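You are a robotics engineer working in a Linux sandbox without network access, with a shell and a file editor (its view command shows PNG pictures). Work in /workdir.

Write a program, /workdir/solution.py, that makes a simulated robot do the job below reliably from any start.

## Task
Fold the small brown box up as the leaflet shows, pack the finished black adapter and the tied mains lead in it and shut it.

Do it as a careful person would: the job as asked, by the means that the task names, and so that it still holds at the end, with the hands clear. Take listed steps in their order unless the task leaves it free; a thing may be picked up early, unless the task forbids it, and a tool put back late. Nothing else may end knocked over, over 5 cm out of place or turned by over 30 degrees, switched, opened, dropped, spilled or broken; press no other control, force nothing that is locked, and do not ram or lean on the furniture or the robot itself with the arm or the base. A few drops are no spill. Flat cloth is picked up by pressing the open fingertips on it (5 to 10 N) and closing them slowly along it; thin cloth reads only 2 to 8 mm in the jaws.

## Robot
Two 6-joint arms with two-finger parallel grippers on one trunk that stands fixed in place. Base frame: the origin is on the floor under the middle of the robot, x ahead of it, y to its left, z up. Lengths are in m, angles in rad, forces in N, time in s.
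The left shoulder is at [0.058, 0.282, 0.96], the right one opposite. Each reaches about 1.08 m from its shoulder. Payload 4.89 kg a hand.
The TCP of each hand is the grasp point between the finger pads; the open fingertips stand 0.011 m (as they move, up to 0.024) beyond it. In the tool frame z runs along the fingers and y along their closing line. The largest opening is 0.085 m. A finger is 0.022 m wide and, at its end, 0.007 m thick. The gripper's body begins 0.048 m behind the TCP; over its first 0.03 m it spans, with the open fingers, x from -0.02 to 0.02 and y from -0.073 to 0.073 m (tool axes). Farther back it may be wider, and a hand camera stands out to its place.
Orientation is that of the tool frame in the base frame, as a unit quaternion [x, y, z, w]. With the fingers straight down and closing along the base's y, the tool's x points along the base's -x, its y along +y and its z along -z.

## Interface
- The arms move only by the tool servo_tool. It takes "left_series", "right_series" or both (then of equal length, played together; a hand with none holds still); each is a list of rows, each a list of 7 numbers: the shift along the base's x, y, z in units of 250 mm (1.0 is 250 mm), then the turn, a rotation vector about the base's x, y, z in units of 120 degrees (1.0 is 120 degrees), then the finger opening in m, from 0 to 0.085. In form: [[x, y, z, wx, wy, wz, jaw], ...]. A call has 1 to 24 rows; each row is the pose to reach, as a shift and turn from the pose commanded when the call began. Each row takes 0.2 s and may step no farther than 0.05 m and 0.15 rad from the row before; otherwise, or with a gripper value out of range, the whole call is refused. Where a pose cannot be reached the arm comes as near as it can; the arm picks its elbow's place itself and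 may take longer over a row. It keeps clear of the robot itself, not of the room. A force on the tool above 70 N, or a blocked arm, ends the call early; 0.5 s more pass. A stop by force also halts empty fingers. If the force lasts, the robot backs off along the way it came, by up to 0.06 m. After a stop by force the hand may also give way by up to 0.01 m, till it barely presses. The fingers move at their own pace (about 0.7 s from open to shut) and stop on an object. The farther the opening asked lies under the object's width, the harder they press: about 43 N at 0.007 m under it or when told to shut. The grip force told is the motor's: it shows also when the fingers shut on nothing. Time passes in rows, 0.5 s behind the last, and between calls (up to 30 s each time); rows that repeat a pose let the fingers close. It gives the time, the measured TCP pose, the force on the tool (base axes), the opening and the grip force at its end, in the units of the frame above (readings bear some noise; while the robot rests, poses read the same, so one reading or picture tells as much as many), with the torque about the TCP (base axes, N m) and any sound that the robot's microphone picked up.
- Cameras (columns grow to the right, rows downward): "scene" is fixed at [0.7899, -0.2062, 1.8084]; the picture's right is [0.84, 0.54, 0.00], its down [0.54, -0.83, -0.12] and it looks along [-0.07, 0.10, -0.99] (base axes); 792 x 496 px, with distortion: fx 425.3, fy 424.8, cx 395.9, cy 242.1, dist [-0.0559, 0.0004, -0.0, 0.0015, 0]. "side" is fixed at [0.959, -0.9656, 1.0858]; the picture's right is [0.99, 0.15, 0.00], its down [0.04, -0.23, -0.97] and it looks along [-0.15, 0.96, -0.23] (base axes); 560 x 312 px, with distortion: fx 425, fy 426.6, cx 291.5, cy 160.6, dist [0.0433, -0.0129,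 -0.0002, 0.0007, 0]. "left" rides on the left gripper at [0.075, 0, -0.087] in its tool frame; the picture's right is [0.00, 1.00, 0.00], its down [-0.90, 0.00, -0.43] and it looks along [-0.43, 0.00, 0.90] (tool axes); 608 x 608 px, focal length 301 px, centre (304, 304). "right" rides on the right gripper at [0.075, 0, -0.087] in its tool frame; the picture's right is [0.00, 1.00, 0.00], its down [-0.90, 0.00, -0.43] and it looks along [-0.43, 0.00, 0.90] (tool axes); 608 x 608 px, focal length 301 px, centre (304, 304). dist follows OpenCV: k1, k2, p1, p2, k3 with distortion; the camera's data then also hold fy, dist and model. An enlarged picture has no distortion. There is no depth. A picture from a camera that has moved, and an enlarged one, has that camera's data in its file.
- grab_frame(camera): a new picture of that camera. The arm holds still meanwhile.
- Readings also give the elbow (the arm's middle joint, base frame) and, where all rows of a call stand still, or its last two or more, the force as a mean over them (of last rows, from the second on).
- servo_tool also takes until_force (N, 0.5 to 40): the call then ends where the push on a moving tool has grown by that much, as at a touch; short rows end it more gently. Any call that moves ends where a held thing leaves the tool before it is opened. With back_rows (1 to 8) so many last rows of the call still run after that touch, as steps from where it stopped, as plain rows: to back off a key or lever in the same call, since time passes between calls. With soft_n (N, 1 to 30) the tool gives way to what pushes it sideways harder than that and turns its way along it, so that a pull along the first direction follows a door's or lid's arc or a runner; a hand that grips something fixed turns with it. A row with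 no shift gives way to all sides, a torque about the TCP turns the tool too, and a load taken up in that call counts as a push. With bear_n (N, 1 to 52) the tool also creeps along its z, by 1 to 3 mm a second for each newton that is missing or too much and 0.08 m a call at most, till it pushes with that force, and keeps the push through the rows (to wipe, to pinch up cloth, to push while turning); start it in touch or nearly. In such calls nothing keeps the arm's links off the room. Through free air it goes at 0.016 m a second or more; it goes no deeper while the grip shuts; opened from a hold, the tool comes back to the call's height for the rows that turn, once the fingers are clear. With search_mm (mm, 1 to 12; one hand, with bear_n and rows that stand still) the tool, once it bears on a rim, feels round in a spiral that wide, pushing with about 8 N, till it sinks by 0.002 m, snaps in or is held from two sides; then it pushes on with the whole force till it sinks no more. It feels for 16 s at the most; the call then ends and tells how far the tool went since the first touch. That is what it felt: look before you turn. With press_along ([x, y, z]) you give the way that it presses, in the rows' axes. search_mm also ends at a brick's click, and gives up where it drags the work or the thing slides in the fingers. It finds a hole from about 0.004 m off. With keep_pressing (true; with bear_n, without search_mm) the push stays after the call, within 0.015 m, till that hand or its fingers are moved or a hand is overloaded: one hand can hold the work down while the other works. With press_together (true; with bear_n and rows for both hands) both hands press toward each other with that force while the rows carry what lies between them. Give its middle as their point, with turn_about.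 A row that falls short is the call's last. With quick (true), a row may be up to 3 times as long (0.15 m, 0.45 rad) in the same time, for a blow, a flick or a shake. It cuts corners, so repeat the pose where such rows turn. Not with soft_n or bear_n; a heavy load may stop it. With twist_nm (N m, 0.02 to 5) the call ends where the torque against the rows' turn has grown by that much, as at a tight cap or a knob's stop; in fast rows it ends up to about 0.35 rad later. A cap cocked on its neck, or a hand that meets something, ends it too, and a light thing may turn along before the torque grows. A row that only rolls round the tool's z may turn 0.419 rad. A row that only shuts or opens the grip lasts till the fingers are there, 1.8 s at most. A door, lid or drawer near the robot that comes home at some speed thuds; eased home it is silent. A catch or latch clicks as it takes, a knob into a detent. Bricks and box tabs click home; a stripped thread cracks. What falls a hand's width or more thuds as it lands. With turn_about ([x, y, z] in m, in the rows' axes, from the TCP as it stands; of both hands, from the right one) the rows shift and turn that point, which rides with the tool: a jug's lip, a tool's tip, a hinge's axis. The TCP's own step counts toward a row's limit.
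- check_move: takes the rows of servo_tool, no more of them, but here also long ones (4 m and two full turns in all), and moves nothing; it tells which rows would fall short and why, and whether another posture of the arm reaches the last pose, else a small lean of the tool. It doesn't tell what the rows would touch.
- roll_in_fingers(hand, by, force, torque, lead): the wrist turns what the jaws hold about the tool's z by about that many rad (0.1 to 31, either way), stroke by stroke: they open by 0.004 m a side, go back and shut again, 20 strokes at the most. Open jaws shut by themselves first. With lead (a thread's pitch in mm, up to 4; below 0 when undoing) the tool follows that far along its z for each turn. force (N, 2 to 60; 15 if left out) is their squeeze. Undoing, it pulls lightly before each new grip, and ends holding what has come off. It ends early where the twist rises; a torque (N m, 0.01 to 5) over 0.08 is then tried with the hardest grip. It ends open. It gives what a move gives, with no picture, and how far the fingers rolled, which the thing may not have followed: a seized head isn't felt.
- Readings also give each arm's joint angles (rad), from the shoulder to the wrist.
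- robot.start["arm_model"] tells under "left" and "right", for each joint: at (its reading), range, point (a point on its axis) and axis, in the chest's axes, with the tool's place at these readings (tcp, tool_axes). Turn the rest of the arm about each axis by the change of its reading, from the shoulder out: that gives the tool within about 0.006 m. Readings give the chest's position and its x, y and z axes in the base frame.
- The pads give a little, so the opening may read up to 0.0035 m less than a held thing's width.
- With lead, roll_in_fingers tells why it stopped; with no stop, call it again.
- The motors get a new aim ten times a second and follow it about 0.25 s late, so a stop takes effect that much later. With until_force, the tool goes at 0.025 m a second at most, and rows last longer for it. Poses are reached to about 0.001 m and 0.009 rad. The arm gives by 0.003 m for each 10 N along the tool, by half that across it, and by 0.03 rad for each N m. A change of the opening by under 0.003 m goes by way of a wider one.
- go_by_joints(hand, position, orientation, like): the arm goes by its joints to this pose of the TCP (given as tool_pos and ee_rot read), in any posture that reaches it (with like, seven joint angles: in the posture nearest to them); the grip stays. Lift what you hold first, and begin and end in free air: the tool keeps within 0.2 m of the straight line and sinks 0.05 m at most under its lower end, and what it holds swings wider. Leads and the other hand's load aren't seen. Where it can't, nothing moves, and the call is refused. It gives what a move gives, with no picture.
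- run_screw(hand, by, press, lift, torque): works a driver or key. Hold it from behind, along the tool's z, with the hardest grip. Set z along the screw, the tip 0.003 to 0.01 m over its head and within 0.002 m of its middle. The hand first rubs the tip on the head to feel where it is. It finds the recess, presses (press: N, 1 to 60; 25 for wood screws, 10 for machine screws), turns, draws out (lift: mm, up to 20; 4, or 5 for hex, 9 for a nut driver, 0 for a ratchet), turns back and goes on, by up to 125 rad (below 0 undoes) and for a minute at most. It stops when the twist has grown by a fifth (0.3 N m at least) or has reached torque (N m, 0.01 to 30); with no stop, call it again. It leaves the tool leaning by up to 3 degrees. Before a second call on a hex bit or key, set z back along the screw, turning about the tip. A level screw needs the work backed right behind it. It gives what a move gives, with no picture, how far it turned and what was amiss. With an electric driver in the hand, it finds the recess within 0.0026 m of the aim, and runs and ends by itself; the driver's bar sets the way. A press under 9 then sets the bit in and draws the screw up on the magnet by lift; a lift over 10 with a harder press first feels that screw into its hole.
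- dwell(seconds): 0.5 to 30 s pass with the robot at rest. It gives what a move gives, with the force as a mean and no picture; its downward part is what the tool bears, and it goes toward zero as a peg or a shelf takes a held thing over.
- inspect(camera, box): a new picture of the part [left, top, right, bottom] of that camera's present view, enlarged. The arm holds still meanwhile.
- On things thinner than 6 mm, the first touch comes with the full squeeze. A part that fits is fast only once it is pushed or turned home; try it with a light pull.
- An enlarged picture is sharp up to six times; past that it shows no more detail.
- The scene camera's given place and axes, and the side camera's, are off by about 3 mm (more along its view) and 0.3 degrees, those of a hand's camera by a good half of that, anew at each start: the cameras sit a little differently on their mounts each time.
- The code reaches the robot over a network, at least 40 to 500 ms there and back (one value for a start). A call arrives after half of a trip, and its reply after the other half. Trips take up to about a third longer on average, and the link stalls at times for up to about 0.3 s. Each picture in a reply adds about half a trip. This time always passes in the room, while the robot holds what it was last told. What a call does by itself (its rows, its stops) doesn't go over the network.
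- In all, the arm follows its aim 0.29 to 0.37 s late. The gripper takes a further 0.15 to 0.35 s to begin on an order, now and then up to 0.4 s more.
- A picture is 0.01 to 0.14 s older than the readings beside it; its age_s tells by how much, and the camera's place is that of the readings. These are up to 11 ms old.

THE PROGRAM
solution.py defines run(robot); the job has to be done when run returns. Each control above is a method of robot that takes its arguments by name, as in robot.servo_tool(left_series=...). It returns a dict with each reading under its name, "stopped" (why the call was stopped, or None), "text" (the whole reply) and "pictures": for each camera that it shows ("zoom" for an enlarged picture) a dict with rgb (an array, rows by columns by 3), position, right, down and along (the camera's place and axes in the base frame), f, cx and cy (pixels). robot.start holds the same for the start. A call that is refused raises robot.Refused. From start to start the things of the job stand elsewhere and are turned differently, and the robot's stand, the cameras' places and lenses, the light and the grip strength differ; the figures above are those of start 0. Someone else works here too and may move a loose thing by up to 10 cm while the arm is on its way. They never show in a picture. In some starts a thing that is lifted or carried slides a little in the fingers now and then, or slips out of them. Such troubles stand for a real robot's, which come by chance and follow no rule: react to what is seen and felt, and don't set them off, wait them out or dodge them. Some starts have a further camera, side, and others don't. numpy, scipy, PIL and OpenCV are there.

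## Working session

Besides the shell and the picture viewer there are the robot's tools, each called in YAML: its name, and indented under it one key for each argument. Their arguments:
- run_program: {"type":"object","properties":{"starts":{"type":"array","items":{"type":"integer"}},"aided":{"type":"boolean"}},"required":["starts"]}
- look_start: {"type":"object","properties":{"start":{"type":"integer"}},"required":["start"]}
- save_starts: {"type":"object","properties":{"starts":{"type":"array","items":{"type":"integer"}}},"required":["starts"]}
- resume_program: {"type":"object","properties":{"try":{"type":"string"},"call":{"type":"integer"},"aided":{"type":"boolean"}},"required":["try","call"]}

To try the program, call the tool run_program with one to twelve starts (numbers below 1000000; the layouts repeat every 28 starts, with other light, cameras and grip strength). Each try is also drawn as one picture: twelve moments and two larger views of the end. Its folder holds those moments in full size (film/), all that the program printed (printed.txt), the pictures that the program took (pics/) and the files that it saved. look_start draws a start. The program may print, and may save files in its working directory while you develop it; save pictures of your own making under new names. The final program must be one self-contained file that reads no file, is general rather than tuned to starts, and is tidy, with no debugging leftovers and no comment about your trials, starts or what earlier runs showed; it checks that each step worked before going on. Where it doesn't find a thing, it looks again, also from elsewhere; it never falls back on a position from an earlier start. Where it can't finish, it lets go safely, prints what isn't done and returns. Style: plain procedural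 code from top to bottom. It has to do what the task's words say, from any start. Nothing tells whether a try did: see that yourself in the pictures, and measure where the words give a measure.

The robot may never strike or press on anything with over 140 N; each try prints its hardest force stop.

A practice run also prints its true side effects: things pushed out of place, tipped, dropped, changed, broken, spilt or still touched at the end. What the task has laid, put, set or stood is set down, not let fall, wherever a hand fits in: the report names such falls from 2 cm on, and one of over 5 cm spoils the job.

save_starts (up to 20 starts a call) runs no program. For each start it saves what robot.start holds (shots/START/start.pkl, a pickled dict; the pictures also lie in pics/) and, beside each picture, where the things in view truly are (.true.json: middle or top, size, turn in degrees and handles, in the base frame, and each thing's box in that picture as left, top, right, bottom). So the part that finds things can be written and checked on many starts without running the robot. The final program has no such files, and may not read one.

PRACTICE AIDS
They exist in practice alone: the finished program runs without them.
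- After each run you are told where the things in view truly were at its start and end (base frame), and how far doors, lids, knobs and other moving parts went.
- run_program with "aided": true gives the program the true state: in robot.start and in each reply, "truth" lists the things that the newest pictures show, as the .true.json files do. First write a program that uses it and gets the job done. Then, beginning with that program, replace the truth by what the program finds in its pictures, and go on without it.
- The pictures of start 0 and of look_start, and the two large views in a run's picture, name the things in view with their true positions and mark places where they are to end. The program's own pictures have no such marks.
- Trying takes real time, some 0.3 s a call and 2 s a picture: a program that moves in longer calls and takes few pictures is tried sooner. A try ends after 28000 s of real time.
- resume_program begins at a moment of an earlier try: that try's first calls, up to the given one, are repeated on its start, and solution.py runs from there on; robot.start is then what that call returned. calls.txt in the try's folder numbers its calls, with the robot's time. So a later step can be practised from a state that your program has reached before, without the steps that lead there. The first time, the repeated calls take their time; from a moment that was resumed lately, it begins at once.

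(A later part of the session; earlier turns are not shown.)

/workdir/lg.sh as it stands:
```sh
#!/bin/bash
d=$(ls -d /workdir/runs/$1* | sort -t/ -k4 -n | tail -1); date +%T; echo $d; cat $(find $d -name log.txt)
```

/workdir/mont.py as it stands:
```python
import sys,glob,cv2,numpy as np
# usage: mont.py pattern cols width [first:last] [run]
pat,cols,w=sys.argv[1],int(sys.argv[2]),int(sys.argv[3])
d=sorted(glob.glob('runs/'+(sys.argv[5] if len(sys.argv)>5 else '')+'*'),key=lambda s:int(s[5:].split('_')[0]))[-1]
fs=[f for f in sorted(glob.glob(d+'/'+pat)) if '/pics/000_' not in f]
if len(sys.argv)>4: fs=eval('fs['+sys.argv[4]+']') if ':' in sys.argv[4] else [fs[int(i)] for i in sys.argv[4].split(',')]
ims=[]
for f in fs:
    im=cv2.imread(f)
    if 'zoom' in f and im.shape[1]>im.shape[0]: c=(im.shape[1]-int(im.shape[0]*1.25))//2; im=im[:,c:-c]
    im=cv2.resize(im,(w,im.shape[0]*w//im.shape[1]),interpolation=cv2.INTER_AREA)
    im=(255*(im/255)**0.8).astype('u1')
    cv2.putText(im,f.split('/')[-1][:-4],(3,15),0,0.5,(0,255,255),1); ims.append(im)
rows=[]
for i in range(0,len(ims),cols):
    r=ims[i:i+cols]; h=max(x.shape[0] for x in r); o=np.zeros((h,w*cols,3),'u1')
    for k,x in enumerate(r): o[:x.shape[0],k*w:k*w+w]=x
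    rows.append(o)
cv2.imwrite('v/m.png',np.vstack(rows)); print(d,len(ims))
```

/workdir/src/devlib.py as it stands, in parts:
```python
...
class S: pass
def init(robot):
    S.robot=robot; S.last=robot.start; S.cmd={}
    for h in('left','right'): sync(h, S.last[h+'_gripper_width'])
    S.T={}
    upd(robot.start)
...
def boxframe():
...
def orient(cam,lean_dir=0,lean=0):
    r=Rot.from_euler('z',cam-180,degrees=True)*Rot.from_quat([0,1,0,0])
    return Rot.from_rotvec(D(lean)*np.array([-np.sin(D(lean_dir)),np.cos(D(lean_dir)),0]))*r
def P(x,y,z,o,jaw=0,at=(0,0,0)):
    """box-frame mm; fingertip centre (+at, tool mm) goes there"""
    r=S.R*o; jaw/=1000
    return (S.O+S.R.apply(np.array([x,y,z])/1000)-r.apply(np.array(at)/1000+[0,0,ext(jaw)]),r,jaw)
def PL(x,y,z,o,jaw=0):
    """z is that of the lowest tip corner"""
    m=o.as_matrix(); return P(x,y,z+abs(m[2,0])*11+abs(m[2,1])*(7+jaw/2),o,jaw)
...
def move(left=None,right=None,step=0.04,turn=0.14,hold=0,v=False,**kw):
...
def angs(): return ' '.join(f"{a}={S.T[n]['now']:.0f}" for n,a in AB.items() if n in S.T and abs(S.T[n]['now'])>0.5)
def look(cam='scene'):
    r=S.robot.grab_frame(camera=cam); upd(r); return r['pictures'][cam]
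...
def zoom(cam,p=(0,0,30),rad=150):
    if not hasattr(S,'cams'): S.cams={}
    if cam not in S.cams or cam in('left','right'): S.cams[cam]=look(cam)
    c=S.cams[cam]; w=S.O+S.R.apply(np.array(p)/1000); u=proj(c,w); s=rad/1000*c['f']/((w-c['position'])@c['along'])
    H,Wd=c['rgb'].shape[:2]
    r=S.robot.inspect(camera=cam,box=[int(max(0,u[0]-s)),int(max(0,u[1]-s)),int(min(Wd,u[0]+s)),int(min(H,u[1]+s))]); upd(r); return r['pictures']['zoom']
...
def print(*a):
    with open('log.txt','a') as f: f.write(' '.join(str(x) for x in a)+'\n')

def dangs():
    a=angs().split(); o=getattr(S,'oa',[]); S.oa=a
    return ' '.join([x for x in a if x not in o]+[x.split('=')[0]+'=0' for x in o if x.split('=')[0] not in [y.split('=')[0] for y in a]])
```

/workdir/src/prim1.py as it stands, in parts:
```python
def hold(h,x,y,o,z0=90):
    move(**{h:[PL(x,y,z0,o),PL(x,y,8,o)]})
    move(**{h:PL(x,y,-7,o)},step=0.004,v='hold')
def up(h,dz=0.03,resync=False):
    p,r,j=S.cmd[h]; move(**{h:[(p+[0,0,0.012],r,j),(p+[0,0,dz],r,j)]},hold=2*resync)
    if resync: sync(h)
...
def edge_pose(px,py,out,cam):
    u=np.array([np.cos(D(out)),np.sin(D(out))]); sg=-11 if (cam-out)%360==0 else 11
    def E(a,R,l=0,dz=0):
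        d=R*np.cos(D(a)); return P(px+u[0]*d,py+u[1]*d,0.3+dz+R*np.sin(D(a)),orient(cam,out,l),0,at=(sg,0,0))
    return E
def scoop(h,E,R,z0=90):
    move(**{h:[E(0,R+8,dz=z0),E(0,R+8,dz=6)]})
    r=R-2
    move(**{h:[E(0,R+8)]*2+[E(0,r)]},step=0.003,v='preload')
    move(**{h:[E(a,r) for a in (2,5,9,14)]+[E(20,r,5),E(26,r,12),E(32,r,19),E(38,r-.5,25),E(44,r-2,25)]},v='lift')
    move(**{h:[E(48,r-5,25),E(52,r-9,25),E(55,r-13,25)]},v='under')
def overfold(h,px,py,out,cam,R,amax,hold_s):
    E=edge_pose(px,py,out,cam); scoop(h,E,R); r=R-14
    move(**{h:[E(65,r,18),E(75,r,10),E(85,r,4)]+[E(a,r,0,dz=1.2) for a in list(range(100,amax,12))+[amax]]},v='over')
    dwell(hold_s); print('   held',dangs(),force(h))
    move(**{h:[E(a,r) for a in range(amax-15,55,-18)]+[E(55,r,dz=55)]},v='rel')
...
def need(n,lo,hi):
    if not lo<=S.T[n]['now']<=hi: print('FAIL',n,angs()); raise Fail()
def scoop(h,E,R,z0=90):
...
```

run_program:
  starts: [14,42,70]
  aided: true

```text
start 14: the program ran to its end; ended at 225 s after 76 calls; force stops 0; side effects: adapter box is still touched; picture: runs/020_start14/film.png
truly, at the start (base frame, m): small brown box middle [0.5, -0.029, 0.741], turned -3.0 degrees; finished black adapter middle [0.645, -0.331, 0.764], turned 110.0 degrees; small brown box inside top [0.5, -0.028, 0.742], turned -3.0 degrees; tied mains lead middle [0.649, 0.309, 0.754], turned 113.0 degrees; small brown box right lid wing middle [0.612, 0.146, 0.741], turned to 0.0 degrees (shut 90.0, open 0.0); small brown box lid flap middle [0.512, 0.23, 0.741], turned to -0.0 degrees (shut 90.0, open 0.0); leaflet middle [0.786, 0.003, 0.883], turned -91.0 degrees; small brown box lid middle [0.508, 0.148, 0.741], turned to -0.0 degrees (shut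 90.0, open 0.0); small brown box right back ear middle [0.618, 0.055, 0.741], turned to 0.0 degrees (shut 90.0, open 0.0); white adapter cover middle [0.668, -0.56, 0.749], turned 1.0 degrees; white adapter cover middle [0.574, -0.568, 0.749], turned -2.0 degrees; small brown box inner wall middle [0.493, -0.179, 0.741], turned to -0.0 degrees (shut 90.0, open 0.0); small brown box back wall middle [0.504, 0.061, 0.741], turned to -0.0 degrees (shut 90.0, open 0.0); small brown box right front ear middle [0.609, -0.123, 0.741], turned to -0.0 degrees (shut 90.0, open 0.0); small brown box wall top middle [0.494, -0.149, 0.741], turned to -0.0 degrees (shut 90.0, open 0.0); white adapter cover middle [0.48, -0.562, 0.749], turned 3.0 degrees
truly, at the end (base frame, m): small brown box middle [0.501, -0.031, 0.741], turned -2.0 degrees; finished black adapter middle [0.645, -0.331, 0.764], turned 110.0 degrees; small brown box inside top [0.501, -0.03, 0.742], turned -2.0 degrees; tied mains lead middle [0.649, 0.309, 0.754], turned 113.0 degrees; small brown box back wall middle [0.505, 0.059, 0.741], turned to 0.0 degrees (shut 90.0, open 0.0); small brown box inner wall middle [0.498, -0.102, 0.802], turned to 42.3 degrees (shut 90.0, open 0.0); small brown box right back ear middle [0.56, 0.026, 0.768], turned to 89.7 degrees (shut 90.0, open 0.0); small brown box left back ear middle [0.447, 0.031, 0.768], turned to 89.9 degrees (shut 90.0, open 0.0); small brown box wall top middle [0.497, -0.127, 0.787], turned to 58.7 degrees (shut 90.0, open 0.0); small brown box front wall middle [0.498, -0.111, 0.763], turned to 51.8 degrees (shut 90.0, open 0.0); small brown box left front ear middle [0.442, -0.089, 0.768], turned to 89.3 degrees (shut 90.0, open 0.0);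 small brown box right side middle [0.587, -0.035, 0.769], turned to 91.0 degrees (shut 90.0, open 0.0); small brown box left side middle [0.415, -0.028, 0.769], turned to 90.7 degrees (shut 90.0, open 0.0); small brown box lid middle [0.509, 0.145, 0.741], turned to -0.0 degrees (shut 90.0, open 0.0); small brown box right lid wing middle [0.612, 0.144, 0.741], turned to 0.0 degrees (shut 90.0, open 0.0); small brown box left lid wing middle [0.406, 0.153, 0.741], turned to 0.0 degrees (shut 90.0, open 0.0)
truly, parts that move: small brown box right lid wing turns from 90 (shut) to 0 (open) degrees: 0 at the start, 0 to 0 on the way, 0 at the end; small brown box lid flap turns from 90 (shut) to 0 (open) degrees: -0 at the start, -0 to -0 on the way, -0 at the end; small brown box lid turns from 90 (shut) to 0 (open) degrees: -0 at the start, -0.2 to -0 on the way, -0 at the end; small brown box right back ear turns from 90 (shut) to 0 (open) degrees: 0 at the start, -68.6 to 151.1 on the way, 89.7 at the end; small brown box inner wall turns from 90 (shut) to 0 (open) degrees: -0 at the start, -0 to 73.1 on the way, 42.3 at the end; small brown box back wall turns from 90 (shut) to 0 (open) degrees: -0 at the start, -0 to 3.4 on the way, 0 at the end; small brown box right front ear turns from 90 (shut) to 0 (open) degrees: -0 at the start, -68.7 to 150 on the way, 89.3 at the end; small brown box wall top turns from 90 (shut) to 0 (open) degrees: -0 at the start, -0 to 103 on the way, 58.7 at the end

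start 42: the program ran to its end; ended at 225 s after 76 calls; force stops 0; side effects: adapter box is still touched; picture: runs/020_start42/film.png
truly, at the start (base frame, m): small brown box middle [0.5, -0.029, 0.741], turned -3.0 degrees; finished black adapter middle [0.645, -0.331, 0.764], turned 110.0 degrees; small brown box inside top [0.5, -0.028, 0.742], turned -3.0 degrees; tied mains lead middle [0.649, 0.309, 0.754], turned 113.0 degrees; small brown box right lid wing middle [0.612, 0.146, 0.741], turned to 0.0 degrees (shut 90.0, open 0.0); line lamp switch rocker middle [0.884, 0.2, 1.193], turned to 7.0 degrees (shut -7.0, open 7.0); small brown box lid flap middle [0.512, 0.23, 0.741], turned to -0.0 degrees (shut 90.0, open 0.0); small brown box inner wall middle [0.493, -0.179, 0.741], turned to -0.0 degrees (shut 90.0, open 0.0); white adapter cover middle [0.574, -0.568, 0.749], turned -2.0 degrees; white adapter cover middle [0.668, -0.56, 0.749], turned 1.0 degrees; small brown box wall top middle [0.494, -0.149, 0.741], turned to -0.0 degrees (shut 90.0, open 0.0); leaflet middle [0.786, 0.003, 0.883], turned -91.0 degrees; small brown box right front ear middle [0.609, -0.123, 0.741], turned to -0.0 degrees (shut 90.0, open 0.0); white adapter cover middle [0.48, -0.562, 0.749], turned 3.0 degrees; small brown box lid middle [0.508, 0.148, 0.741], turned to -0.0 degrees (shut 90.0, open 0.0); small brown box right back ear middle [0.618, 0.055, 0.741], turned to 0.0 degrees (shut 90.0, open 0.0)
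truly, at the end (base frame, m): small brown box middle [0.502, -0.03, 0.741], turned -2.0 degrees; finished black adapter middle [0.645, -0.331, 0.764], turned 110.0 degrees; small brown box inside top [0.502, -0.029, 0.742], turned -2.0 degrees; tied mains lead middle [0.649, 0.309, 0.754], turned 113.0 degrees; small brown box back wall middle [0.506, 0.06, 0.741], turned to 0.0 degrees (shut 90.0, open 0.0); small brown box left back ear middle [0.448, 0.031, 0.769], turned to 89.9 degrees (shut 90.0, open 0.0); small brown box wall top middle [0.5, -0.091, 0.798], turned to 76.1 degrees (shut 90.0, open 0.0); small brown box right back ear middle [0.561, 0.027, 0.768], turned to 89.7 degrees (shut 90.0, open 0.0); small brown box inner wall middle [0.5, -0.085, 0.771], turned to 97.8 degrees (shut 90.0, open 0.0); small brown box front wall middle [0.5, -0.093, 0.769], turned to 89.4 degrees (shut 90.0, open 0.0); small brown box left side middle [0.416, -0.027, 0.769], turned to 90.0 degrees (shut 90.0, open 0.0); small brown box right side middle [0.588, -0.034, 0.769], turned to 90.9 degrees (shut 90.0, open 0.0); small brown box lid middle [0.509, 0.146, 0.741], turned to -0.0 degrees (shut 90.0, open 0.0); small brown box left lid wing middle [0.406, 0.153, 0.741], turned to 0.0 degrees (shut 90.0, open 0.0); small brown box right lid wing middle [0.613, 0.145, 0.741], turned to 0.0 degrees (shut 90.0, open 0.0); small brown box lid flap middle [0.513, 0.228, 0.741], turned to 0.0 degrees (shut 90.0, open 0.0)
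truly, parts that move: small brown box right lid wing turns from 90 (shut) to 0 (open) degrees: 0 at the start, 0 to 0 on the way, 0 at the end; line lamp switch rocker turns from -7 (shut) to 7 (open) degrees: 7 at the start, 7 to 7 on the way, 7 at the end; small brown box lid flap turns from 90 (shut) to 0 (open) degrees: -0 at the start, -0 to -0 on the way, 0 at the end; small brown box inner wall turns from 90 (shut) to 0 (open) degrees: -0 at the start, -0 to 97.9 on the way, 97.8 at the end; small brown box wall top turns from 90 (shut) to 0 (open) degrees: -0 at the start, -0 to 102.5 on the way, 76.1 at the end; small brown box right front ear turns from 90 (shut) to 0 (open) degrees: -0 at the start, -70.5 to 149.9 on the way, 89.6 at the end; small brown box lid turns from 90 (shut) to 0 (open) degrees: -0 at the start, -0.3 to -0 on the way, -0 at the end; small brown box right back ear turns from 90 (shut) to 0 (open) degrees: 0 at the start, -70.4 to 150.8 on the way, 89.7 at the end

start 70: the program ran to its end; ended at 239 s after 76 calls; force stops 0; side effects: adapter box is still touched; picture: runs/020_start70/film.png
truly, at the start (base frame, m): small brown box middle [0.5, -0.029, 0.741], turned -3.0 degrees; finished black adapter middle [0.645, -0.331, 0.764], turned 110.0 degrees; small brown box inside top [0.5, -0.028, 0.742], turned -3.0 degrees; tied mains lead middle [0.649, 0.309, 0.754], turned 113.0 degrees; small brown box lid flap middle [0.512, 0.23, 0.741], turned to -0.0 degrees (shut 90.0, open 0.0); small brown box right lid wing middle [0.612, 0.146, 0.741], turned to 0.0 degrees (shut 90.0, open 0.0); small brown box lid middle [0.508, 0.148, 0.741], turned to -0.0 degrees (shut 90.0, open 0.0); line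 lamp switch rocker middle [0.884, 0.2, 1.193], turned to 7.0 degrees (shut -7.0, open 7.0); small brown box right back ear middle [0.618, 0.055, 0.741], turned to 0.0 degrees (shut 90.0, open 0.0); small brown box left lid wing middle [0.405, 0.156, 0.741], turned to 0.0 degrees (shut 90.0, open 0.0); white adapter cover middle [0.668, -0.56, 0.749], turned 1.0 degrees; small brown box back wall middle [0.504, 0.061, 0.741], turned to -0.0 degrees (shut 90.0, open 0.0); leaflet middle [0.786, 0.003, 0.883], turned -91.0 degrees; white adapter cover middle [0.574, -0.568, 0.749], turned -2.0 degrees; white adapter cover middle [0.48, -0.562, 0.749], turned 3.0 degrees; small brown box inner wall middle [0.493, -0.179, 0.741], turned to -0.0 degrees (shut 90.0, open 0.0)
truly, at the end (base frame, m): small brown box middle [0.501, -0.029, 0.741], turned -2.0 degrees; finished black adapter middle [0.645, -0.331, 0.764], turned 110.0 degrees; small brown box inside top [0.501, -0.027, 0.742], turned -2.0 degrees; tied mains lead middle [0.649, 0.309, 0.754], turned 113.0 degrees; small brown box back wall middle [0.505, 0.061, 0.741], turned to 0.0 degrees (shut 90.0, open 0.0); small brown box right back ear middle [0.56, 0.029, 0.768], turned to 89.6 degrees (shut 90.0, open 0.0); small brown box left back ear middle [0.447, 0.033, 0.769], turned to 90.0 degrees (shut 90.0, open 0.0); small brown box wall top middle [0.499, -0.089, 0.797], turned to 88.6 degrees (shut 90.0, open 0.0); small brown box inner wall middle [0.499, -0.086, 0.77], turned to 90.7 degrees (shut 90.0, open 0.0); small brown box front wall middle [0.499, -0.091, 0.769], turned to 89.5 degrees (shut 90.0, open 0.0); small brown box right side middle [0.587, -0.032, 0.769], turned to 91.3 degrees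 (shut 90.0, open 0.0); small brown box left side middle [0.415, -0.025, 0.769], turned to 89.2 degrees (shut 90.0, open 0.0); small brown box lid middle [0.509, 0.148, 0.741], turned to -0.0 degrees (shut 90.0, open 0.0); small brown box right lid wing middle [0.612, 0.147, 0.741], turned to 0.0 degrees (shut 90.0, open 0.0); small brown box left lid wing middle [0.405, 0.155, 0.741], turned to 0.0 degrees (shut 90.0, open 0.0); small brown box lid flap middle [0.512, 0.23, 0.741], turned to 0.0 degrees (shut 90.0, open 0.0)
truly, parts that move: small brown box lid flap turns from 90 (shut) to 0 (open) degrees: -0 at the start, -0 to -0 on the way, 0 at the end; small brown box right lid wing turns from 90 (shut) to 0 (open) degrees: 0 at the start, 0 to 0 on the way, 0 at the end; small brown box lid turns from 90 (shut) to 0 (open) degrees: -0 at the start, -0.2 to 0.1 on the way, -0 at the end; line lamp switch rocker turns from -7 (shut) to 7 (open) degrees: 7 at the start, 7 to 7 on the way, 7 at the end; small brown box right back ear turns from 90 (shut) to 0 (open) degrees: 0 at the start, -71.3 to 150.6 on the way, 89.6 at the end; small brown box left lid wing turns from 90 (shut) to 0 (open) degrees: 0 at the start, 0 to 0 on the way, 0 at the end; small brown box back wall turns from 90 (shut) to 0 (open) degrees: -0 at the start, -0.2 to 0.9 on the way, 0 at the end; small brown box inner wall turns from 90 (shut) to 0 (open) degrees: -0 at the start, -0 to 93.6 on the way, 90.7 at the end
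```

```bash
cd /workdir; ls -d runs/02*; ./lg.sh 020
```

```text
runs/020_start14
runs/020_start42
runs/020_start70
16:49:06
/workdir/runs/020_start70
box [500. -29. 740.] -2.64 tilt 0
   hold r tip [ -0.1 -30.4   3.9] F [-3.  -1.1 14.4] j 0.0 
   preload l tip [152.7  20.1   0.4] F [ 7.2 -0.4  1.6] j 0.0 
   lift1 l tip [143.5  20.2  31.6] F [6.8 2.1 2.4] j 0.0 RS=34
   back l tip [155.5  19.3   0. ] F [ 0.1 -0.5  0.8] j 0.0 RS=11
   lift2 l tip [138.9  20.5  21.3] F [2.4 0.5 0.1] j 0.0 RS=34
   under l tip [119.1  19.3  29.5] F [ 1.4 -0.4 -0.2] j 0.0 RS=59
   over l tip [59.1 18.7 20.9] F [ 4.3  1.9 15.2] j 0.0 RS=153 RF=-30 RB=-30
   held RS=161 RF=-72 RB=-71 [1.2 1.5 4.7]
   rel l tip [121.   20.7  89.6] F [0.6 0.5 0.3] j 0.0 RS=96 RF=-40 RB=-40
   preload l tip [-153.    19.4    0.3] F [-6.6 -0.6  4.1] j 0.0 
   lift1 l tip [-144.1   19.8   30.4] F [-6.2 -0.4  2.3] j 0.0 LS=32
   back l tip [-156.3   19.4    0.8] F [-0.7  0.1  0.2] j 0.0 LS=10
   lift2 l tip [-139.7   20.    20.9] F [-1.4  1.2  0.6] j 0.0 LS=33
   under l tip [-119.8   20.3   29.8] F [-0.9 -0.5 -1.7] j 0.0 LS=58
   over l tip [-58.9  19.4  19.4] F [-7.6  0.1 14.7] j 0.0 LS=154 LF=-35 LB=-35
   held LS=161 LF=-72 LB=-72 [-0.9 -0.5  4.9]
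   rel l tip [-120.9   19.8   89.3] F [ 0.2 -0.2 -0.1] j 0.0 LS=96 LF=-40 LB=-40
   grip l tip [88.1 97.9 30.9] F [0.7 1.3 0.2] j 2.1 RS=87 RB=0
   over l tip [69.  26.6 32. ] F [1.2 0.5 0.3] j 2.1 RB=151
   rel l tip [45.7 56.6 90.6] F [ 0.  -0.8  0.3] j 24.1 RS=91 RB=90
   grip l tip [-87.3  97.9  29.8] F [ 2.2  0.3 -0.4] j 2.1 LS=87 LB=0
   over l tip [-69.2  26.2  30.8] F [ 3.2 -3.5 -5.3] j 2.1 LS=86 LB=151
   rel l tip [-46.5  57.2  89.4] F [-0.8  0.2  0.1] j 23.9 LS=90 LB=90
   hold l tip [-0.  45.2  3.8] F [-3.1  0.4 14.5] j 0.0 
box [500.1 -28.8 740. ] -2.48 tilt 0
   grip r tip [ 87.1 -97.3  31.1] F [ 0.3 -0.2  1.5] j 1.9 RS=87 LF=0 RF=0
   over r tip [ 68.5 -27.9  32.1] F [ 0.8 -0.3 -1.3] j 1.9 RF=150
   rel r tip [ 45.  -55.8  89.2] F [-0.2  0.3 -0.4] j 24.1 RS=92 RF=89
   grip r tip [-87.1 -98.5  30.4] F [-2.2 -1.7 -0.4] j 1.8 LS=87 LF=1
   over r tip [-68.4 -25.7  31.9] F [ 1.3  7.9 -0.4] j 2.1 LS=85 LF=150
   rel r tip [-47.3 -56.5  90.8] F [-0.9 -0.5  0.9] j 24.0 LS=90 LF=89
   preload r tip [   0.7 -188.9    0.2] F [-0.3 -3.9  0.5] j 0.0 RS=91
   lift1 r tip [   0.3 -179.5   31.8] F [ 1.2 -7.2  3.2] j 0.0 WT=15 IW=19
   back r tip [  -0.3 -193.     0.5] F [ 0.5 -0.6 -0.1] j 0.0 IW=4 WT=0
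   lift2 r tip [   0.1 -177.1   24.2] F [-0.8 -4.9  1.4] j 0.0 WT=14 IW=19
   under r tip [  -1.3 -156.9   31.1] F [ 0.8 -2.   0.5] j 0.0 FW=16 WT=12 IW=20
   90 r tip [ -1.1 -72.1  40. ] F [ 1.2 -0.4  1.1] j 0.0 LF=90 RF=90 FW=89 WT=2 IW=7
   rel r tip [  -2.1 -180.2   33.4] F [ 0.3 -1.3  0.3] j 0.0 LF=89 RF=89 FW=48
   spun r tip [  -1.1 -167.7   58. ] F [ 0.2 -0.5  0.3] j 49.5 
   up r tip [ -1.  -51.7  70.9] F [ 0.9 -2.2  0.4] j 49.5 LF=90 RF=90 FW=90 WT=14 IW=20 BW=1
   50 r tip [ -0.6 -44.3  63.5] F [ 0.5 -0.5  1.6] j 49.9 WT=38 IW=23 BW=0
   48 r tip [ -0.7 -42.6  55.3] F [1.3 0.7 1.9] j 48.4 WT=59 IW=22
   44 r tip [ -0.9 -42.   43.6] F [ 0.8 -0.3  2.5] j 44.4 WT=83 IW=21
   36 r tip [ -0.6 -45.3  27.7] F [0.  1.6 0.6] j 36.4 WT=102 IW=30
   24 r tip [ -0.5 -51.9  24.4] F [0.7 1.7 1.8] j 23.7 WT=103 IW=49
   14 r tip [ -0.6 -55.1  24.1] F [-3.1  3.9  0.3] j 16.0 WT=100 IW=63
   9 r tip [ -0.4 -56.6  24.5] F [-1.7  6.6  1.3] j 14.7 FW=89 WT=95 IW=70
   6 r tip [ -0.3 -60.2  24.5] F [0.8 1.1 0.8] j 6.4 LS=89 FW=90 WT=87 IW=94
   6 r tip [ -0.5 -60.3  23.2] F [ 0.4 -0.2  2.3] j 6.4 WT=88 IW=93
  ! heard: click, click | stopped in row 2 (right hand): the held thing left the tool; the commanded pose is now the measured one
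   6 r tip [  0.  -59.8  21.1] F [-0.1 -2.6  0.1] j 6.4 IW=92
   6 r tip [  0.3 -59.9  19.7] F [ 0.4 -0.5  1.1] j 6.4 
   open r tip [  0.2 -59.9  20.1] F [ 0.5 -0.3 -1.1] j 26.3 WT=89 IW=91
LS=89 RS=91 LF=90 RF=90 LB=90 RB=90 FW=90 WT=89 IW=91
LS=89 RS=91 LF=90 RF=90 LB=90 RB=90 FW=90 WT=89 IW=91 {'name': 'small brown box', 'centre': [0.501, -0.029, 0.741], 'size': [0.172, 0.124, 0.002], 'yaw': -2.0, 'tilt': 0, 'foot_top_z': [0.74, 0.742]}
```

```bash
cd /workdir; for s in 14 42; do grep -E 'lift1|back ' runs/020_start$s/log.txt; tail -21 runs/020_start$s/log.txt | cut -c1-150; done; tail -22 runs/020_start14/calls.txt | cut -c1-120
```

```text
   lift1 l tip [144.   20.1  31.4] F [ 3.7 -1.1  1.1] j 0.0 RS=34
   back l tip [155.8  19.7   0.7] F [ 0.3 -0.5  0.5] j 0.0 RS=11
   lift1 l tip [-144.1   19.8   30.3] F [-6.8  2.   2.1] j 0.0 LS=32
   back l tip [-155.3   19.9    0.9] F [-0.2  0.4  0.7] j 0.0 LS=10
   lift1 r tip [  -0.1 -179.8   31.5] F [ 0.8 -5.4  2.6] j 0.3 WT=16 IW=17
   back r tip [  -0.5 -193.2    0.5] F [ 0.4 -1.  -0.1] j 0.3 WT=2 IW=3
   lift2 r tip [  -0.4 -174.7   22.4] F [ 0.7 -1.6 -0.9] j 0.3 FW=10 WT=9 IW=9
   under r tip [  -0.6 -155.5   31.4] F [-0.3 -2.3  0.6] j 0.3 FW=20 WT=13 IW=13
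   90 r tip [  0.1 -71.6  39.2] F [-0.5 -1.5  0. ] j 0.3 RF=90 FW=90 WT=3 IW=3
   rel r tip [  -0.4 -178.8   32.7] F [-0.4 -0.4 -0.6] j 0.3 RF=89 FW=49
   spun r tip [  -0.8 -168.    58. ] F [-0.8 -0.2  0.1] j 49.7 
   up r tip [ -0.3 -52.   70.7] F [ 1.6 -2.2  0.5] j 49.7 RF=90 FW=90 WT=18 IW=15 BW=3
   50 r tip [ -0.3 -44.4  64.3] F [ 0.8 -1.6  1.2] j 49.7 WT=44 BW=0
   48 r tip [ -0.2 -41.9  55.2] F [0.6 1.6 1.3] j 48.4 FW=89 WT=67
   44 r tip [ -0.3 -41.9  43.5] F [0.6 0.  1.6] j 44.7 FW=90 WT=90 IW=13
  ! stopped in row 5 (right hand): the held thing left the tool; the commanded pose is now the measured one
   36 r tip [  0.1 -45.1  29.2] F [-0.7 -0.8  4.2] j 36.0 WT=103 IW=28
   24 r tip [  0.1 -50.5  26.1] F [ 1.3 -0.7  2.5] j 23.9 IW=46
   14 r tip [ -0.4 -54.5  25.4] F [-0.8  3.2  0.6] j 15.8 WT=101 IW=61
   9 r tip [  0.1 -57.3  26.1] F [ 0.3 -0.4  0.4] j 15.2 FW=89 WT=99 IW=65
   6 r tip [ -0.1 -58.1  26. ] F [-0.1  4.6 -0.3] j 14.4 WT=96 IW=69
   6 r tip [ -0.  -58.3  25.9] F [-2.5  1.4  7.3] j 14.4 WT=95 IW=70
   6 r tip [ -0.  -58.4  25.9] F [-0.3  1.1 11.5] j 14.4 WT=94 IW=71
   6 r tip [ -0.  -58.5  25.9] F [-4.8  0.7 17.4] j 14.0 WT=93 IW=73
   open r tip [  0.1 -58.8  25.7] F [ 0.2  1.5 -0.6] j 26.7 WT=84 IW=72
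LS=91 RS=91 LF=89 RF=89 LB=90 RB=90 FW=52 WT=59 IW=42
LS=91 RS=91 LF=89 RF=89 LB=90 RB=90 FW=52 WT=59 IW=42 {'name': 'small brown box', 'centre': [0.501, -0.031, 0.741], 'size': [0.172, 0.124, 0.002], 'ya
   lift1 l tip [143.8  20.1  31.4] F [ 4.8 -0.3 -0.1] j 0.0 RS=33
   back l tip [156.2  19.8   0.6] F [-0.2  0.7  0. ] j 0.0 RS=10
   lift1 l tip [-143.7   19.8   30.6] F [-6.1 -1.4  1.8] j 0.0 LS=32
   back l tip [-156.4   19.8    0.4] F [0.1 0.4 0. ] j 0.0 LS=10
   lift1 r tip [   0.1 -180.    31.6] F [ 1.2 -7.2  2. ] j 0.0 WT=17 IW=16
   back r tip [  -0.2 -193.2   -0.1] F [-0.2 -0.   0.2] j 0.0 WT=2 IW=2
   lift2 r tip [   0.2 -175.4   22.6] F [ 0.8 -2.3  0.5] j 0.0 FW=10 WT=9 IW=8
   under r tip [  -0.8 -155.8   30.6] F [ 0.4 -2.1  0.8] j 0.0 FW=20 WT=14 IW=12
   90 r tip [ -0.9 -71.9  39.3] F [ 0.  -0.9 -0.5] j 0.0 RF=90 FW=90 WT=3 IW=3
   rel r tip [  -0.9 -180.1   32.7] F [ 1.2 -0.   0.1] j 0.0 RF=89 FW=49
   spun r tip [  -0.1 -168.2   58.6] F [-0.4  0.3  0.3] j 49.6 
   up r tip [ -0.1 -51.6  70.7] F [ 0.7 -3.   0.7] j 50.1 RF=90 FW=90 WT=19 IW=15 BW=4
   50 r tip [ -0.5 -44.5  63.5] F [ 0.5 -0.5  0.9] j 50.1 WT=46 IW=14 BW=0
   48 r tip [ -0.1 -41.7  53.8] F [0.9 0.9 1.3] j 48.0 FW=89 WT=71 IW=13
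   44 r tip [  0.4 -42.2  42.6] F [0.4 1.2 0.9] j 44.4 WT=93 IW=12
   36 r tip [ -0.5 -45.5  28. ] F [0.7 1.7 2.1] j 36.0 FW=90 WT=102 IW=30
   24 r tip [ -0.8 -50.9  25.4] F [0.6 0.6 2.4] j 24.5 IW=46
  ! stopped in row 3 (right hand): the held thing left the tool; the commanded pose is now the measured one
   14 r tip [ -0.1 -54.8  25.1] F [-1.5  0.5 -0.4] j 15.8 WT=100 IW=64 BW=1
   9 r tip [  0.5 -56.7  26.6] F [0.  1.6 0.7] j 14.6 FW=89 WT=93 IW=72
   6 r tip [  0.5 -58.9  26.1] F [0.5 0.3 1.2] j 11.8 WT=83 IW=88
   6 r tip [  0.3 -59.   25.1] F [ 0.1 -1.8  2.6] j 11.8 WT=82 BW=0
   6 r tip [  0.3 -59.1  24.6] F [-1.6 -1.6  8.6] j 11.5 FW=90 WT=80 IW=90
   6 r tip [  0.3 -59.1  24.6] F [-2.2 -1.5 11.8] j 11.5 WT=79 IW=92
   open r tip [  0.2 -59.8  25.7] F [ 0.2  0.1 -0.3] j 26.6 FW=89 WT=76 IW=98
LS=90 RS=91 LF=90 RF=90 LB=90 RB=90 FW=89 WT=76 IW=98
LS=90 RS=91 LF=90 RF=90 LB=90 RB=90 FW=89 WT=76 IW=98 {'name': 'small brown box', 'centre': [0.502, -0.03, 0.741], 'size': [0.172, 0.124, 0.002], 'yaw
55 189.8 s servo_tool
56 195.4 s dwell
57 197.0 s servo_tool
58 200.2 s servo_tool
59 202.8 s servo_tool
60 204.3 s servo_tool
61 206.6 s servo_tool
62 208.2 s servo_tool
63 209.6 s servo_tool
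64 210.7 s servo_tool
65 212.7 s servo_tool
66 214.1 s servo_tool
67 215.9 s servo_tool
68 217.1 s servo_tool
69 218.3 s servo_tool
70 219.5 s servo_tool
71 220.7 s servo_tool
72 220.8 s grab_frame
73 221.0 s inspect
74 223.5 s servo_tool
75 224.9 s servo_tool
76 225.0 s inspect
```

```bash
cd /workdir; cat >> src/prim1.py <<'E'
def front3(h):
    def O(l): return orient(180,270,l)
    def C(z,l,j,y=-63): return P(0,y,z,O(l),j,at=(0,-j/2,0))
    def G(z,j,w): return P(0,-63+w/2,z,O(0),j)
    move(**{h:[C(22,0,32),C(15,0,29),C(9,0,27)]},step=0.004,hold=1,v='low')
    move(**{h:[G(9,18,22),G(9,12,19),G(9.5,6,15),G(10,0,11),G(10,0,7),G(10,0,6)]},hold=3,v='shut')
    print(S.last[h+'_gripper_force'])
    move(**{h:[G(10,6,6.4)]*3},v='ease')
    move(**{h:[G(8,6,6.4),G(6,6,6.4),G(4,6,6.4)]},v='down')
    move(**{h:[G(6,20,6.4)]*3},v='open')
    up(h,0.07); print(angs())
E
cat src/prim1.py - <<'E' | ./mk.sh
def run(robot):
    init(robot); look('side'); boxframe()
    front3('right')
E
```

```text
(no output)
```

resume_program:
  try: "020_start14"
  call: 64
  aided: true

```text
start 14: the program ran to its end; ended at 222 s after 7 calls; force stops 0; side effects: adapter box is still touched; picture: runs/021_start14/film.png
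truly, at the start (base frame, m): small brown box middle [0.5, -0.029, 0.741], turned -3.0 degrees; finished black adapter middle [0.645, -0.331, 0.764], turned 110.0 degrees; small brown box inside top [0.5, -0.028, 0.742], turned -3.0 degrees; tied mains lead middle [0.649, 0.309, 0.754], turned 113.0 degrees; small brown box right lid wing middle [0.612, 0.146, 0.741], turned to 0.0 degrees (shut 90.0, open 0.0); small brown box lid flap middle [0.512, 0.23, 0.741], turned to -0.0 degrees (shut 90.0, open 0.0); leaflet middle [0.786, 0.003, 0.883], turned -91.0 degrees; small brown box lid middle [0.508, 0.148, 0.741], turned to -0.0 degrees (shut 90.0, open 0.0); small brown box right back ear middle [0.618, 0.055, 0.741], turned to 0.0 degrees (shut 90.0, open 0.0); white adapter cover middle [0.668, -0.56, 0.749], turned 1.0 degrees; white adapter cover middle [0.574, -0.568, 0.749], turned -2.0 degrees; small brown box inner wall middle [0.493, -0.179, 0.741], turned to -0.0 degrees (shut 90.0, open 0.0); small brown box back wall middle [0.504, 0.061, 0.741], turned to -0.0 degrees (shut 90.0, open 0.0); small brown box right front ear middle [0.609, -0.123, 0.741], turned to -0.0 degrees (shut 90.0, open 0.0); small brown box wall top middle [0.494, -0.149, 0.741], turned to -0.0 degrees (shut 90.0, open 0.0); white adapter cover middle [0.48, -0.562, 0.749], turned 3.0 degrees
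truly, at the end (base frame, m): small brown box middle [0.501, -0.028, 0.741], turned -3.0 degrees; finished black adapter middle [0.645, -0.331, 0.764], turned 110.0 degrees; small brown box inside top [0.501, -0.027, 0.742], turned -3.0 degrees; tied mains lead middle [0.649, 0.309, 0.754], turned 113.0 degrees; small brown box back wall middle [0.505, 0.062, 0.741], turned to 0.0 degrees (shut 90.0, open 0.0); small brown box wall top middle [0.498, -0.088, 0.797], turned to 87.1 degrees (shut 90.0, open 0.0); small brown box right back ear middle [0.56, 0.029, 0.768], turned to 89.7 degrees (shut 90.0, open 0.0); small brown box left back ear middle [0.447, 0.034, 0.768], turned to 89.9 degrees (shut 90.0, open 0.0); small brown box inner wall middle [0.498, -0.085, 0.77], turned to 92.1 degrees (shut 90.0, open 0.0); small brown box front wall middle [0.498, -0.09, 0.769], turned to 89.5 degrees (shut 90.0, open 0.0); small brown box right side middle [0.586, -0.032, 0.769], turned to 90.9 degrees (shut 90.0, open 0.0); small brown box left side middle [0.415, -0.024, 0.769], turned to 90.7 degrees (shut 90.0, open 0.0); small brown box lid middle [0.509, 0.149, 0.741], turned to -0.0 degrees (shut 90.0, open 0.0); small brown box right lid wing middle [0.612, 0.147, 0.741], turned to 0.0 degrees (shut 90.0, open 0.0); small brown box left lid wing middle [0.406, 0.156, 0.741], turned to 0.0 degrees (shut 90.0, open 0.0); small brown box lid flap middle [0.512, 0.231, 0.741], turned to 0.0 degrees (shut 90.0, open 0.0)
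truly, parts that move: small brown box right lid wing turns from 90 (shut) to 0 (open) degrees: 0 at the start, 0 to 0 on the way, 0 at the end; small brown box lid flap turns from 90 (shut) to 0 (open) degrees: -0 at the start, -0 to -0 on the way, 0 at the end; small brown box lid turns from 90 (shut) to 0 (open) degrees: -0 at the start, -0.2 to -0 on the way, -0 at the end; small brown box right back ear turns from 90 (shut) to 0 (open) degrees: 0 at the start, -68.6 to 151.1 on the way, 89.7 at the end; small brown box inner wall turns from 90 (shut) to 0 (open) degrees: -0 at the start, -0 to 105.4 on the way, 92.1 at the end; small brown box back wall turns from 90 (shut) to 0 (open) degrees: -0 at the start, -0 to 3.4 on the way, 0 at the end; small brown box right front ear turns from 90 (shut) to 0 (open) degrees: -0 at the start, -68.7 to 150 on the way, 89.6 at the end; small brown box wall top turns from 90 (shut) to 0 (open) degrees: -0 at the start, -0 to 103 on the way, 87.1 at the end
```

```bash
cd /workdir; ./lg.sh
```

```text
16:58:04
/workdir/runs/021_start14
box [501.  -29.1 740. ] -2.64 tilt 0
   low r tip [ -0.  -49.3   9.2] F [-0.4 -1.6  4.5] j 27.5 LS=91 RS=91 LF=90 RF=90 LB=90 RB=90 FW=90 WT=102 IW=53
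   shut r tip [ -0.5 -58.4   9.3] F [-1.7  0.9  4. ] j 6.5 WT=75 IW=105
35.1
   ease r tip [  0.1 -58.6   8.9] F [-0.4  0.4 -0.6] j 6.5 WT=83 IW=97
   down r tip [  0.2 -59.2   4.6] F [0.8 2.6 3.3] j 7.1 WT=87 IW=94
   open r tip [  0.2 -59.4   4.8] F [-1.  -0.5  0.1] j 20.0 IW=92
LS=91 RS=91 LF=90 RF=90 LB=90 RB=90 FW=90 WT=87 IW=92
```

```bash
cd /workdir; tail -3 runs/021_start14/calls.txt; cat >> src/prim1.py <<'E'
def back1(h):
    scoop(h,edge_pose(0,235.4,90,90),49.1)
    E=edge_pose(0,63,90,90)
    move(**{h:[E(a,R,l) for a,R,l in ((12,194,35),(18,192,40),(28,185,40))]},v='28')
    move(**{h:[E(a,R,40) for a,R in ((36,150),(42,110),(48,80),(56,60),(65,50),(77,46),(90,46))]},v='90')
    move(**{h:[E(60,46,40),E(30,100,40),E(22,210,40)]},v='rel')
E
cat src/prim1.py - <<'E' | ./mk.sh
def run(robot):
  try:
    init(robot); look('side'); boxframe()
    o=orient(180)
    move(right=[P(0,-60,72,o)]*4); move(right=P(0,-60,52,o),step=0.005,v='press'); up('right',0.04)
    up('left',0.02,True); move(left=[P(0,90,90,orient(180,90,40)),P(0,300,100,orient(90))])
    hold('right',0,10,orient(180,270,30)); boxframe()
    back1('left'); need('back wall',30,60); zoom('side',(0,80,40),220)
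    E=edge_pose(0,63,90,90)
    move(left=[E(42,290,20),E(65,230,10),E(65,160,10)],v='above')
    move(left=[E(55,150,10),E(40,145,15),E(25,145,25),E(12,145,30),PL(0,215,0,orient(90,90,30))],v='flat')
    up('right',0.09); print(dangs(),S.T['small brown box']['tilt'])
    zoom('side',(0,80,40),220)
    hold('right',0,150,orient(180,270,30)); up('left',0.09)
    overfold('left',82.5,195,0,180,49,155,10); need('right lid wing',80,110)
    overfold('left',-82.5,195,180,180,49,155,10); need('left lid wing',80,110)
    overfold('left',0,235.4,90,90,49.1,125,10)
    zoom('side',(0,80,40),220)
    up('right',0.1); print(angs(),S.T['small brown box'])
    zoom('side',(0,80,40),220)
  except Fail: pass
E
```

```text
69 219.1 s servo_tool
70 220.5 s servo_tool
71 221.9 s servo_tool
```

resume_program:
  try: "021_start14"
  call: 71
  aided: true

```text
start 14: the program ran to its end; ended at 254 s after 17 calls; force stops 0; side effects: adapter box roll is still touched; picture: runs/022_start14/film.png
truly, at the start (base frame, m): small brown box middle [0.5, -0.029, 0.741], turned -3.0 degrees; finished black adapter middle [0.645, -0.331, 0.764], turned 110.0 degrees; small brown box inside top [0.5, -0.028, 0.742], turned -3.0 degrees; tied mains lead middle [0.649, 0.309, 0.754], turned 113.0 degrees; small brown box right lid wing middle [0.612, 0.146, 0.741], turned to 0.0 degrees (shut 90.0, open 0.0); small brown box lid flap middle [0.512, 0.23, 0.741], turned to -0.0 degrees (shut 90.0, open 0.0); leaflet middle [0.786, 0.003, 0.883], turned -91.0 degrees; small brown box lid middle [0.508, 0.148, 0.741], turned to -0.0 degrees (shut 90.0, open 0.0); small brown box right back ear middle [0.618, 0.055, 0.741], turned to 0.0 degrees (shut 90.0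, open 0.0); white adapter cover middle [0.668, -0.56, 0.749], turned 1.0 degrees; white adapter cover middle [0.574, -0.568, 0.749], turned -2.0 degrees; small brown box inner wall middle [0.493, -0.179, 0.741], turned to -0.0 degrees (shut 90.0, open 0.0); small brown box back wall middle [0.504, 0.061, 0.741], turned to -0.0 degrees (shut 90.0, open 0.0); small brown box right front ear middle [0.609, -0.123, 0.741], turned to -0.0 degrees (shut 90.0, open 0.0); small brown box wall top middle [0.494, -0.149, 0.741], turned to -0.0 degrees (shut 90.0, open 0.0); white adapter cover middle [0.48, -0.562, 0.749], turned 3.0 degrees
truly, at the end (base frame, m): small brown box middle [0.501, -0.029, 0.741], turned -3.0 degrees; finished black adapter middle [0.645, -0.331, 0.764], turned 110.0 degrees; small brown box inside top [0.502, -0.028, 0.742], turned -3.0 degrees; tied mains lead middle [0.649, 0.309, 0.754], turned 113.0 degrees; small brown box inner wall middle [0.499, -0.086, 0.769], turned to 82.2 degrees (shut 90.0, open 0.0); small brown box wall top middle [0.499, -0.089, 0.797], turned to 97.7 degrees (shut 90.0, open 0.0); small brown box front wall middle [0.499, -0.091, 0.769], turned to 89.6 degrees (shut 90.0, open 0.0); small brown box left front ear middle [0.443, -0.086, 0.768], turned to 89.6 degrees (shut 90.0, open 0.0); small brown box right back ear middle [0.56, 0.029, 0.769], turned to 89.7 degrees (shut 90.0, open 0.0); small brown box left back ear middle [0.448, 0.033, 0.769], turned to 89.9 degrees (shut 90.0, open 0.0); small brown box right side middle [0.587, -0.033, 0.769], turned to 90.9 degrees (shut 90.0, open 0.0); small brown box left side middle [0.416, -0.025, 0.769], turned to 90.7 degrees (shut 90.0, open 0.0); small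 brown box lid flap middle [0.51, 0.159, 0.863], turned to -23.4 degrees (shut 90.0, open 0.0); small brown box back wall middle [0.505, 0.061, 0.742], turned to 1.0 degrees (shut 90.0, open 0.0); small brown box lid middle [0.508, 0.115, 0.795], turned to 62.6 degrees (shut 90.0, open 0.0); small brown box right lid wing middle [0.611, 0.112, 0.798], turned to -1.4 degrees (shut 90.0, open 0.0)
truly, parts that move: small brown box right lid wing turns from 90 (shut) to 0 (open) degrees: 0 at the start, -2.1 to 0 on the way, -1.4 at the end; small brown box lid flap turns from 90 (shut) to 0 (open) degrees: -0 at the start, -48.7 to 31.3 on the way, -23.4 at the end; small brown box lid turns from 90 (shut) to 0 (open) degrees: -0 at the start, -0.1 to 132.3 on the way, 62.6 at the end; small brown box right back ear turns from 90 (shut) to 0 (open) degrees: 0 at the start, 0 to 89.9 on the way, 89.7 at the end; small brown box inner wall turns from 90 (shut) to 0 (open) degrees: -0 at the start, -0 to 105.4 on the way, 82.2 at the end; small brown box back wall turns from 90 (shut) to 0 (open) degrees: -0 at the start, -1.8 to 16.4 on the way, 1 at the end; small brown box right front ear turns from 90 (shut) to 0 (open) degrees: -0 at the start, -0 to -0 on the way, -0 at the end; small brown box wall top turns from 90 (shut) to 0 (open) degrees: -0 at the start, -0 to 103 on the way, 97.7 at the end
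```

```bash
cd /workdir; ./lg.sh; python3 mont.py 'pics/*zoom.png' 4 400
```

```text
17:04:04
/workdir/runs/022_start14
box [501. -28. 740.] -2.63 tilt 0
  ! heard: click, click
   press r tip [  0.5 -58.7  57.4] F [-3.3  0.2 13.3] j 0.2 LS=91 RS=91 LF=90 LB=90 RB=90 FW=90 WT=90 IW=89
   hold r tip [ 1.1  7.4 18.3] F [-7.1  1.3 56.5] j 0.2 WT=98 IW=83 BW=-1
box [501. -28. 740.] -2.65 tilt 1
   preload l tip [  0.6 295.    0.5] F [-0.7  4.3  1.4] j 0.0 
   lift1 l tip [  0.3 287.8  25.8] F [1.3 6.1 1.6] j 0.0 BW=-2 LID=1 FL=31
   back l tip [ -0.4 299.    0. ] F [0.2 0.5 0.4] j 0.0 BW=-1 FL=11 LID=0
   lift2 l tip [  0.6 282.3  17. ] F [-0.2  0.4  0. ] j 0.0 BW=3 LID=3 FL=14
   under l tip [  0.3 265.5  23. ] F [-1.2  2.5  0.3] j 0.0 IW=82 BW=6 LID=8 FL=21
   28 l tip [  0.1 234.7  79.4] F [ 0.5  0.8 -0.5] j 0.0 BW=16 LID=13 FL=17
   90 l tip [ 0.9 78.5 41.6] F [-1.4 22.6  8.3] j 0.0 BW=7 LID=132 RW=-2 FL=-49
   rel l tip [  0.6 264.6  71.4] F [ 0.6 -0.6  0.6] j 0.0 BW=1 LID=63 RW=-1 FL=-23
FAIL back wall LS=91 RS=91 LF=90 LB=90 RB=90 FW=90 WT=98 IW=82 BW=1 LID=63 RW=-1 FL=-23Traceback (most recent call last):
  File "/workdir/mont.py", line 19, in <module>
    cv2.imwrite('v/m.png',np.vstack(rows)); print(d,len(ims))
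                          ~~~~~~~~~^^^^^^
    return _nx.concatenate(arrs, 0, dtype=dtype, casting=casting)
           ~~~~~~~~~~~~~~~^^^^^^^^^^^^^^^^^^^^^^^^^^^^^^^^^^^^^^^
ValueError: need at least one array to concatenate
```

```bash
cd /workdir; cat >> src/prim1.py <<'E'
def back1(h):
    scoop(h,edge_pose(0,235.4,90,90),49.1)
    E=edge_pose(0,63,90,90)
    move(**{h:[E(a,R,l) for a,R,l in ((12,194,35),(20,195,40),(28,196,40))]},v='28')
    move(**{h:[E(a,197,40) for a in (36,45)]},v='45')
    move(**{h:[E(a,197,30) for a in (55,65,75,85,92)]},v='92')
    move(**{h:[E(a,197,30) for a in (98,104)]},v='104')
    move(**{h:[E(a,197,40) for a in (90,75,60,45,35)]+[E(35,250,40)]},v='rel')
E
cat src/prim1.py - <<'E' | ./mk.sh
def run(robot):
  try:
    init(robot); look('side'); boxframe()
    o=orient(180)
    move(right=[P(0,-60,72,o)]*4); move(right=P(0,-60,52,o),step=0.005,v='press'); up('right',0.04)
    up('left',0.02,True); move(left=[P(0,90,90,orient(180,90,40)),P(0,300,100,orient(90))])
    hold('right',0,0,orient(270,270,20)); boxframe()
    back1('left'); need('back wall',30,60); zoom('side',(0,80,40),220)
    E=edge_pose(0,63,90,90)
    move(left=[E(50,260,20),E(70,230,10),E(70,160,10)],v='above')
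    move(left=[E(55,150,10),E(40,145,15),E(25,145,25),E(12,145,30),PL(0,215,0,orient(90,90,30))],v='flat')
    up('right',0.09); print(dangs(),S.T['small brown box']['tilt'])
    zoom('side',(0,80,40),220)
    hold('right',0,150,orient(180,270,30)); up('left',0.09)
    overfold('left',82.5,195,0,180,49,155,10); need('right lid wing',80,110)
    overfold('left',-82.5,195,180,180,49,155,10); need('left lid wing',80,110)
    overfold('left',0,235.4,90,90,49.1,125,10)
    zoom('side',(0,80,40),220)
    up('right',0.1); print(angs(),S.T['small brown box'])
    zoom('side',(0,80,40),220)
  except Fail: pass
E
```

```text
(no output)
```

resume_program:
  try: "021_start14"
  call: 71
  aided: true

```text
start 14: the program ran to its end; ended at 328 s after 46 calls; force stops 0; side effects: adapter box lid is still touched; picture: runs/023_start14/film.png
truly, at the start (base frame, m): small brown box middle [0.5, -0.029, 0.741], turned -3.0 degrees; finished black adapter middle [0.645, -0.331, 0.764], turned 110.0 degrees; small brown box inside top [0.5, -0.028, 0.742], turned -3.0 degrees; tied mains lead middle [0.649, 0.309, 0.754], turned 113.0 degrees; small brown box right lid wing middle [0.612, 0.146, 0.741], turned to 0.0 degrees (shut 90.0, open 0.0); small brown box lid flap middle [0.512, 0.23, 0.741], turned to -0.0 degrees (shut 90.0, open 0.0); leaflet middle [0.786, 0.003, 0.883], turned -91.0 degrees; small brown box lid middle [0.508, 0.148, 0.741], turned to -0.0 degrees (shut 90.0, open 0.0); small brown box right back ear middle [0.618, 0.055, 0.741], turned to 0.0 degrees (shut 90.0, open 0.0); white adapter cover middle [0.668, -0.56, 0.749], turned 1.0 degrees; white adapter cover middle [0.574, -0.568, 0.749], turned -2.0 degrees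; small brown box inner wall middle [0.493, -0.179, 0.741], turned to -0.0 degrees (shut 90.0, open 0.0); small brown box back wall middle [0.504, 0.061, 0.741], turned to -0.0 degrees (shut 90.0, open 0.0); small brown box right front ear middle [0.609, -0.123, 0.741], turned to -0.0 degrees (shut 90.0, open 0.0); small brown box wall top middle [0.494, -0.149, 0.741], turned to -0.0 degrees (shut 90.0, open 0.0); white adapter cover middle [0.48, -0.562, 0.749], turned 3.0 degrees
truly, at the end (base frame, m): small brown box middle [0.502, -0.028, 0.743], turned -3.0 degrees; finished black adapter middle [0.645, -0.331, 0.764], turned 110.0 degrees; tied mains lead middle [0.649, 0.309, 0.754], turned 113.0 degrees; small brown box lid middle [0.511, 0.149, 0.741], turned to 0.1 degrees (shut 90.0, open 0.0); small brown box back wall middle [0.507, 0.062, 0.741], turned to 2.2 degrees (shut 90.0, open 0.0); small brown box right lid wing middle [0.592, 0.148, 0.762], turned to 93.3 degrees (shut 90.0, open 0.0); small brown box left back ear middle [0.449, 0.036, 0.768], turned to 90.0 degrees (shut 90.0, open 0.0); small brown box right back ear middle [0.561, 0.03, 0.768], turned to 89.9 degrees (shut 90.0, open 0.0); small brown box left lid wing middle [0.407, 0.157, 0.741], turned to 0.9 degrees (shut 90.0, open 0.0); small brown box lid flap middle [0.514, 0.231, 0.746], turned to 12.6 degrees (shut 90.0, open 0.0); small brown box left side middle [0.417, -0.023, 0.771], turned to 90.7 degrees (shut 90.0, open 0.0); small brown box right side middle [0.588, -0.03, 0.771], turned to 90.9 degrees (shut 90.0, open 0.0); small brown box inner wall middle [0.5, -0.084, 0.774], turned to 89.6 degrees (shut 90.0, open 0.0); small brown box front wall middle [0.5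, -0.089, 0.774], turned to 89.5 degrees (shut 90.0, open 0.0); small brown box wall top middle [0.5, -0.085, 0.802], turned to 89.7 degrees (shut 90.0, open 0.0); small brown box left front ear middle [0.443, -0.084, 0.773], turned to 89.6 degrees (shut 90.0, open 0.0)
truly, parts that move: small brown box right lid wing turns from 90 (shut) to 0 (open) degrees: 0 at the start, 0 to 156.3 on the way, 93.3 at the end; small brown box lid flap turns from 90 (shut) to 0 (open) degrees: -0 at the start, -0 to 32.3 on the way, 12.6 at the end; small brown box lid turns from 90 (shut) to 0 (open) degrees: -0 at the start, -0.1 to 16.3 on the way, 0.1 at the end; small brown box right back ear turns from 90 (shut) to 0 (open) degrees: 0 at the start, 0 to 90 on the way, 89.9 at the end; small brown box inner wall turns from 90 (shut) to 0 (open) degrees: -0 at the start, -0 to 92.1 on the way, 89.6 at the end; small brown box back wall turns from 90 (shut) to 0 (open) degrees: -0 at the start, -0 to 90.4 on the way, 2.2 at the end; small brown box right front ear turns from 90 (shut) to 0 (open) degrees: -0 at the start, -0 to -0 on the way, -0 at the end; small brown box wall top turns from 90 (shut) to 0 (open) degrees: -0 at the start, -0 to 89.7 on the way, 89.7 at the end
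```

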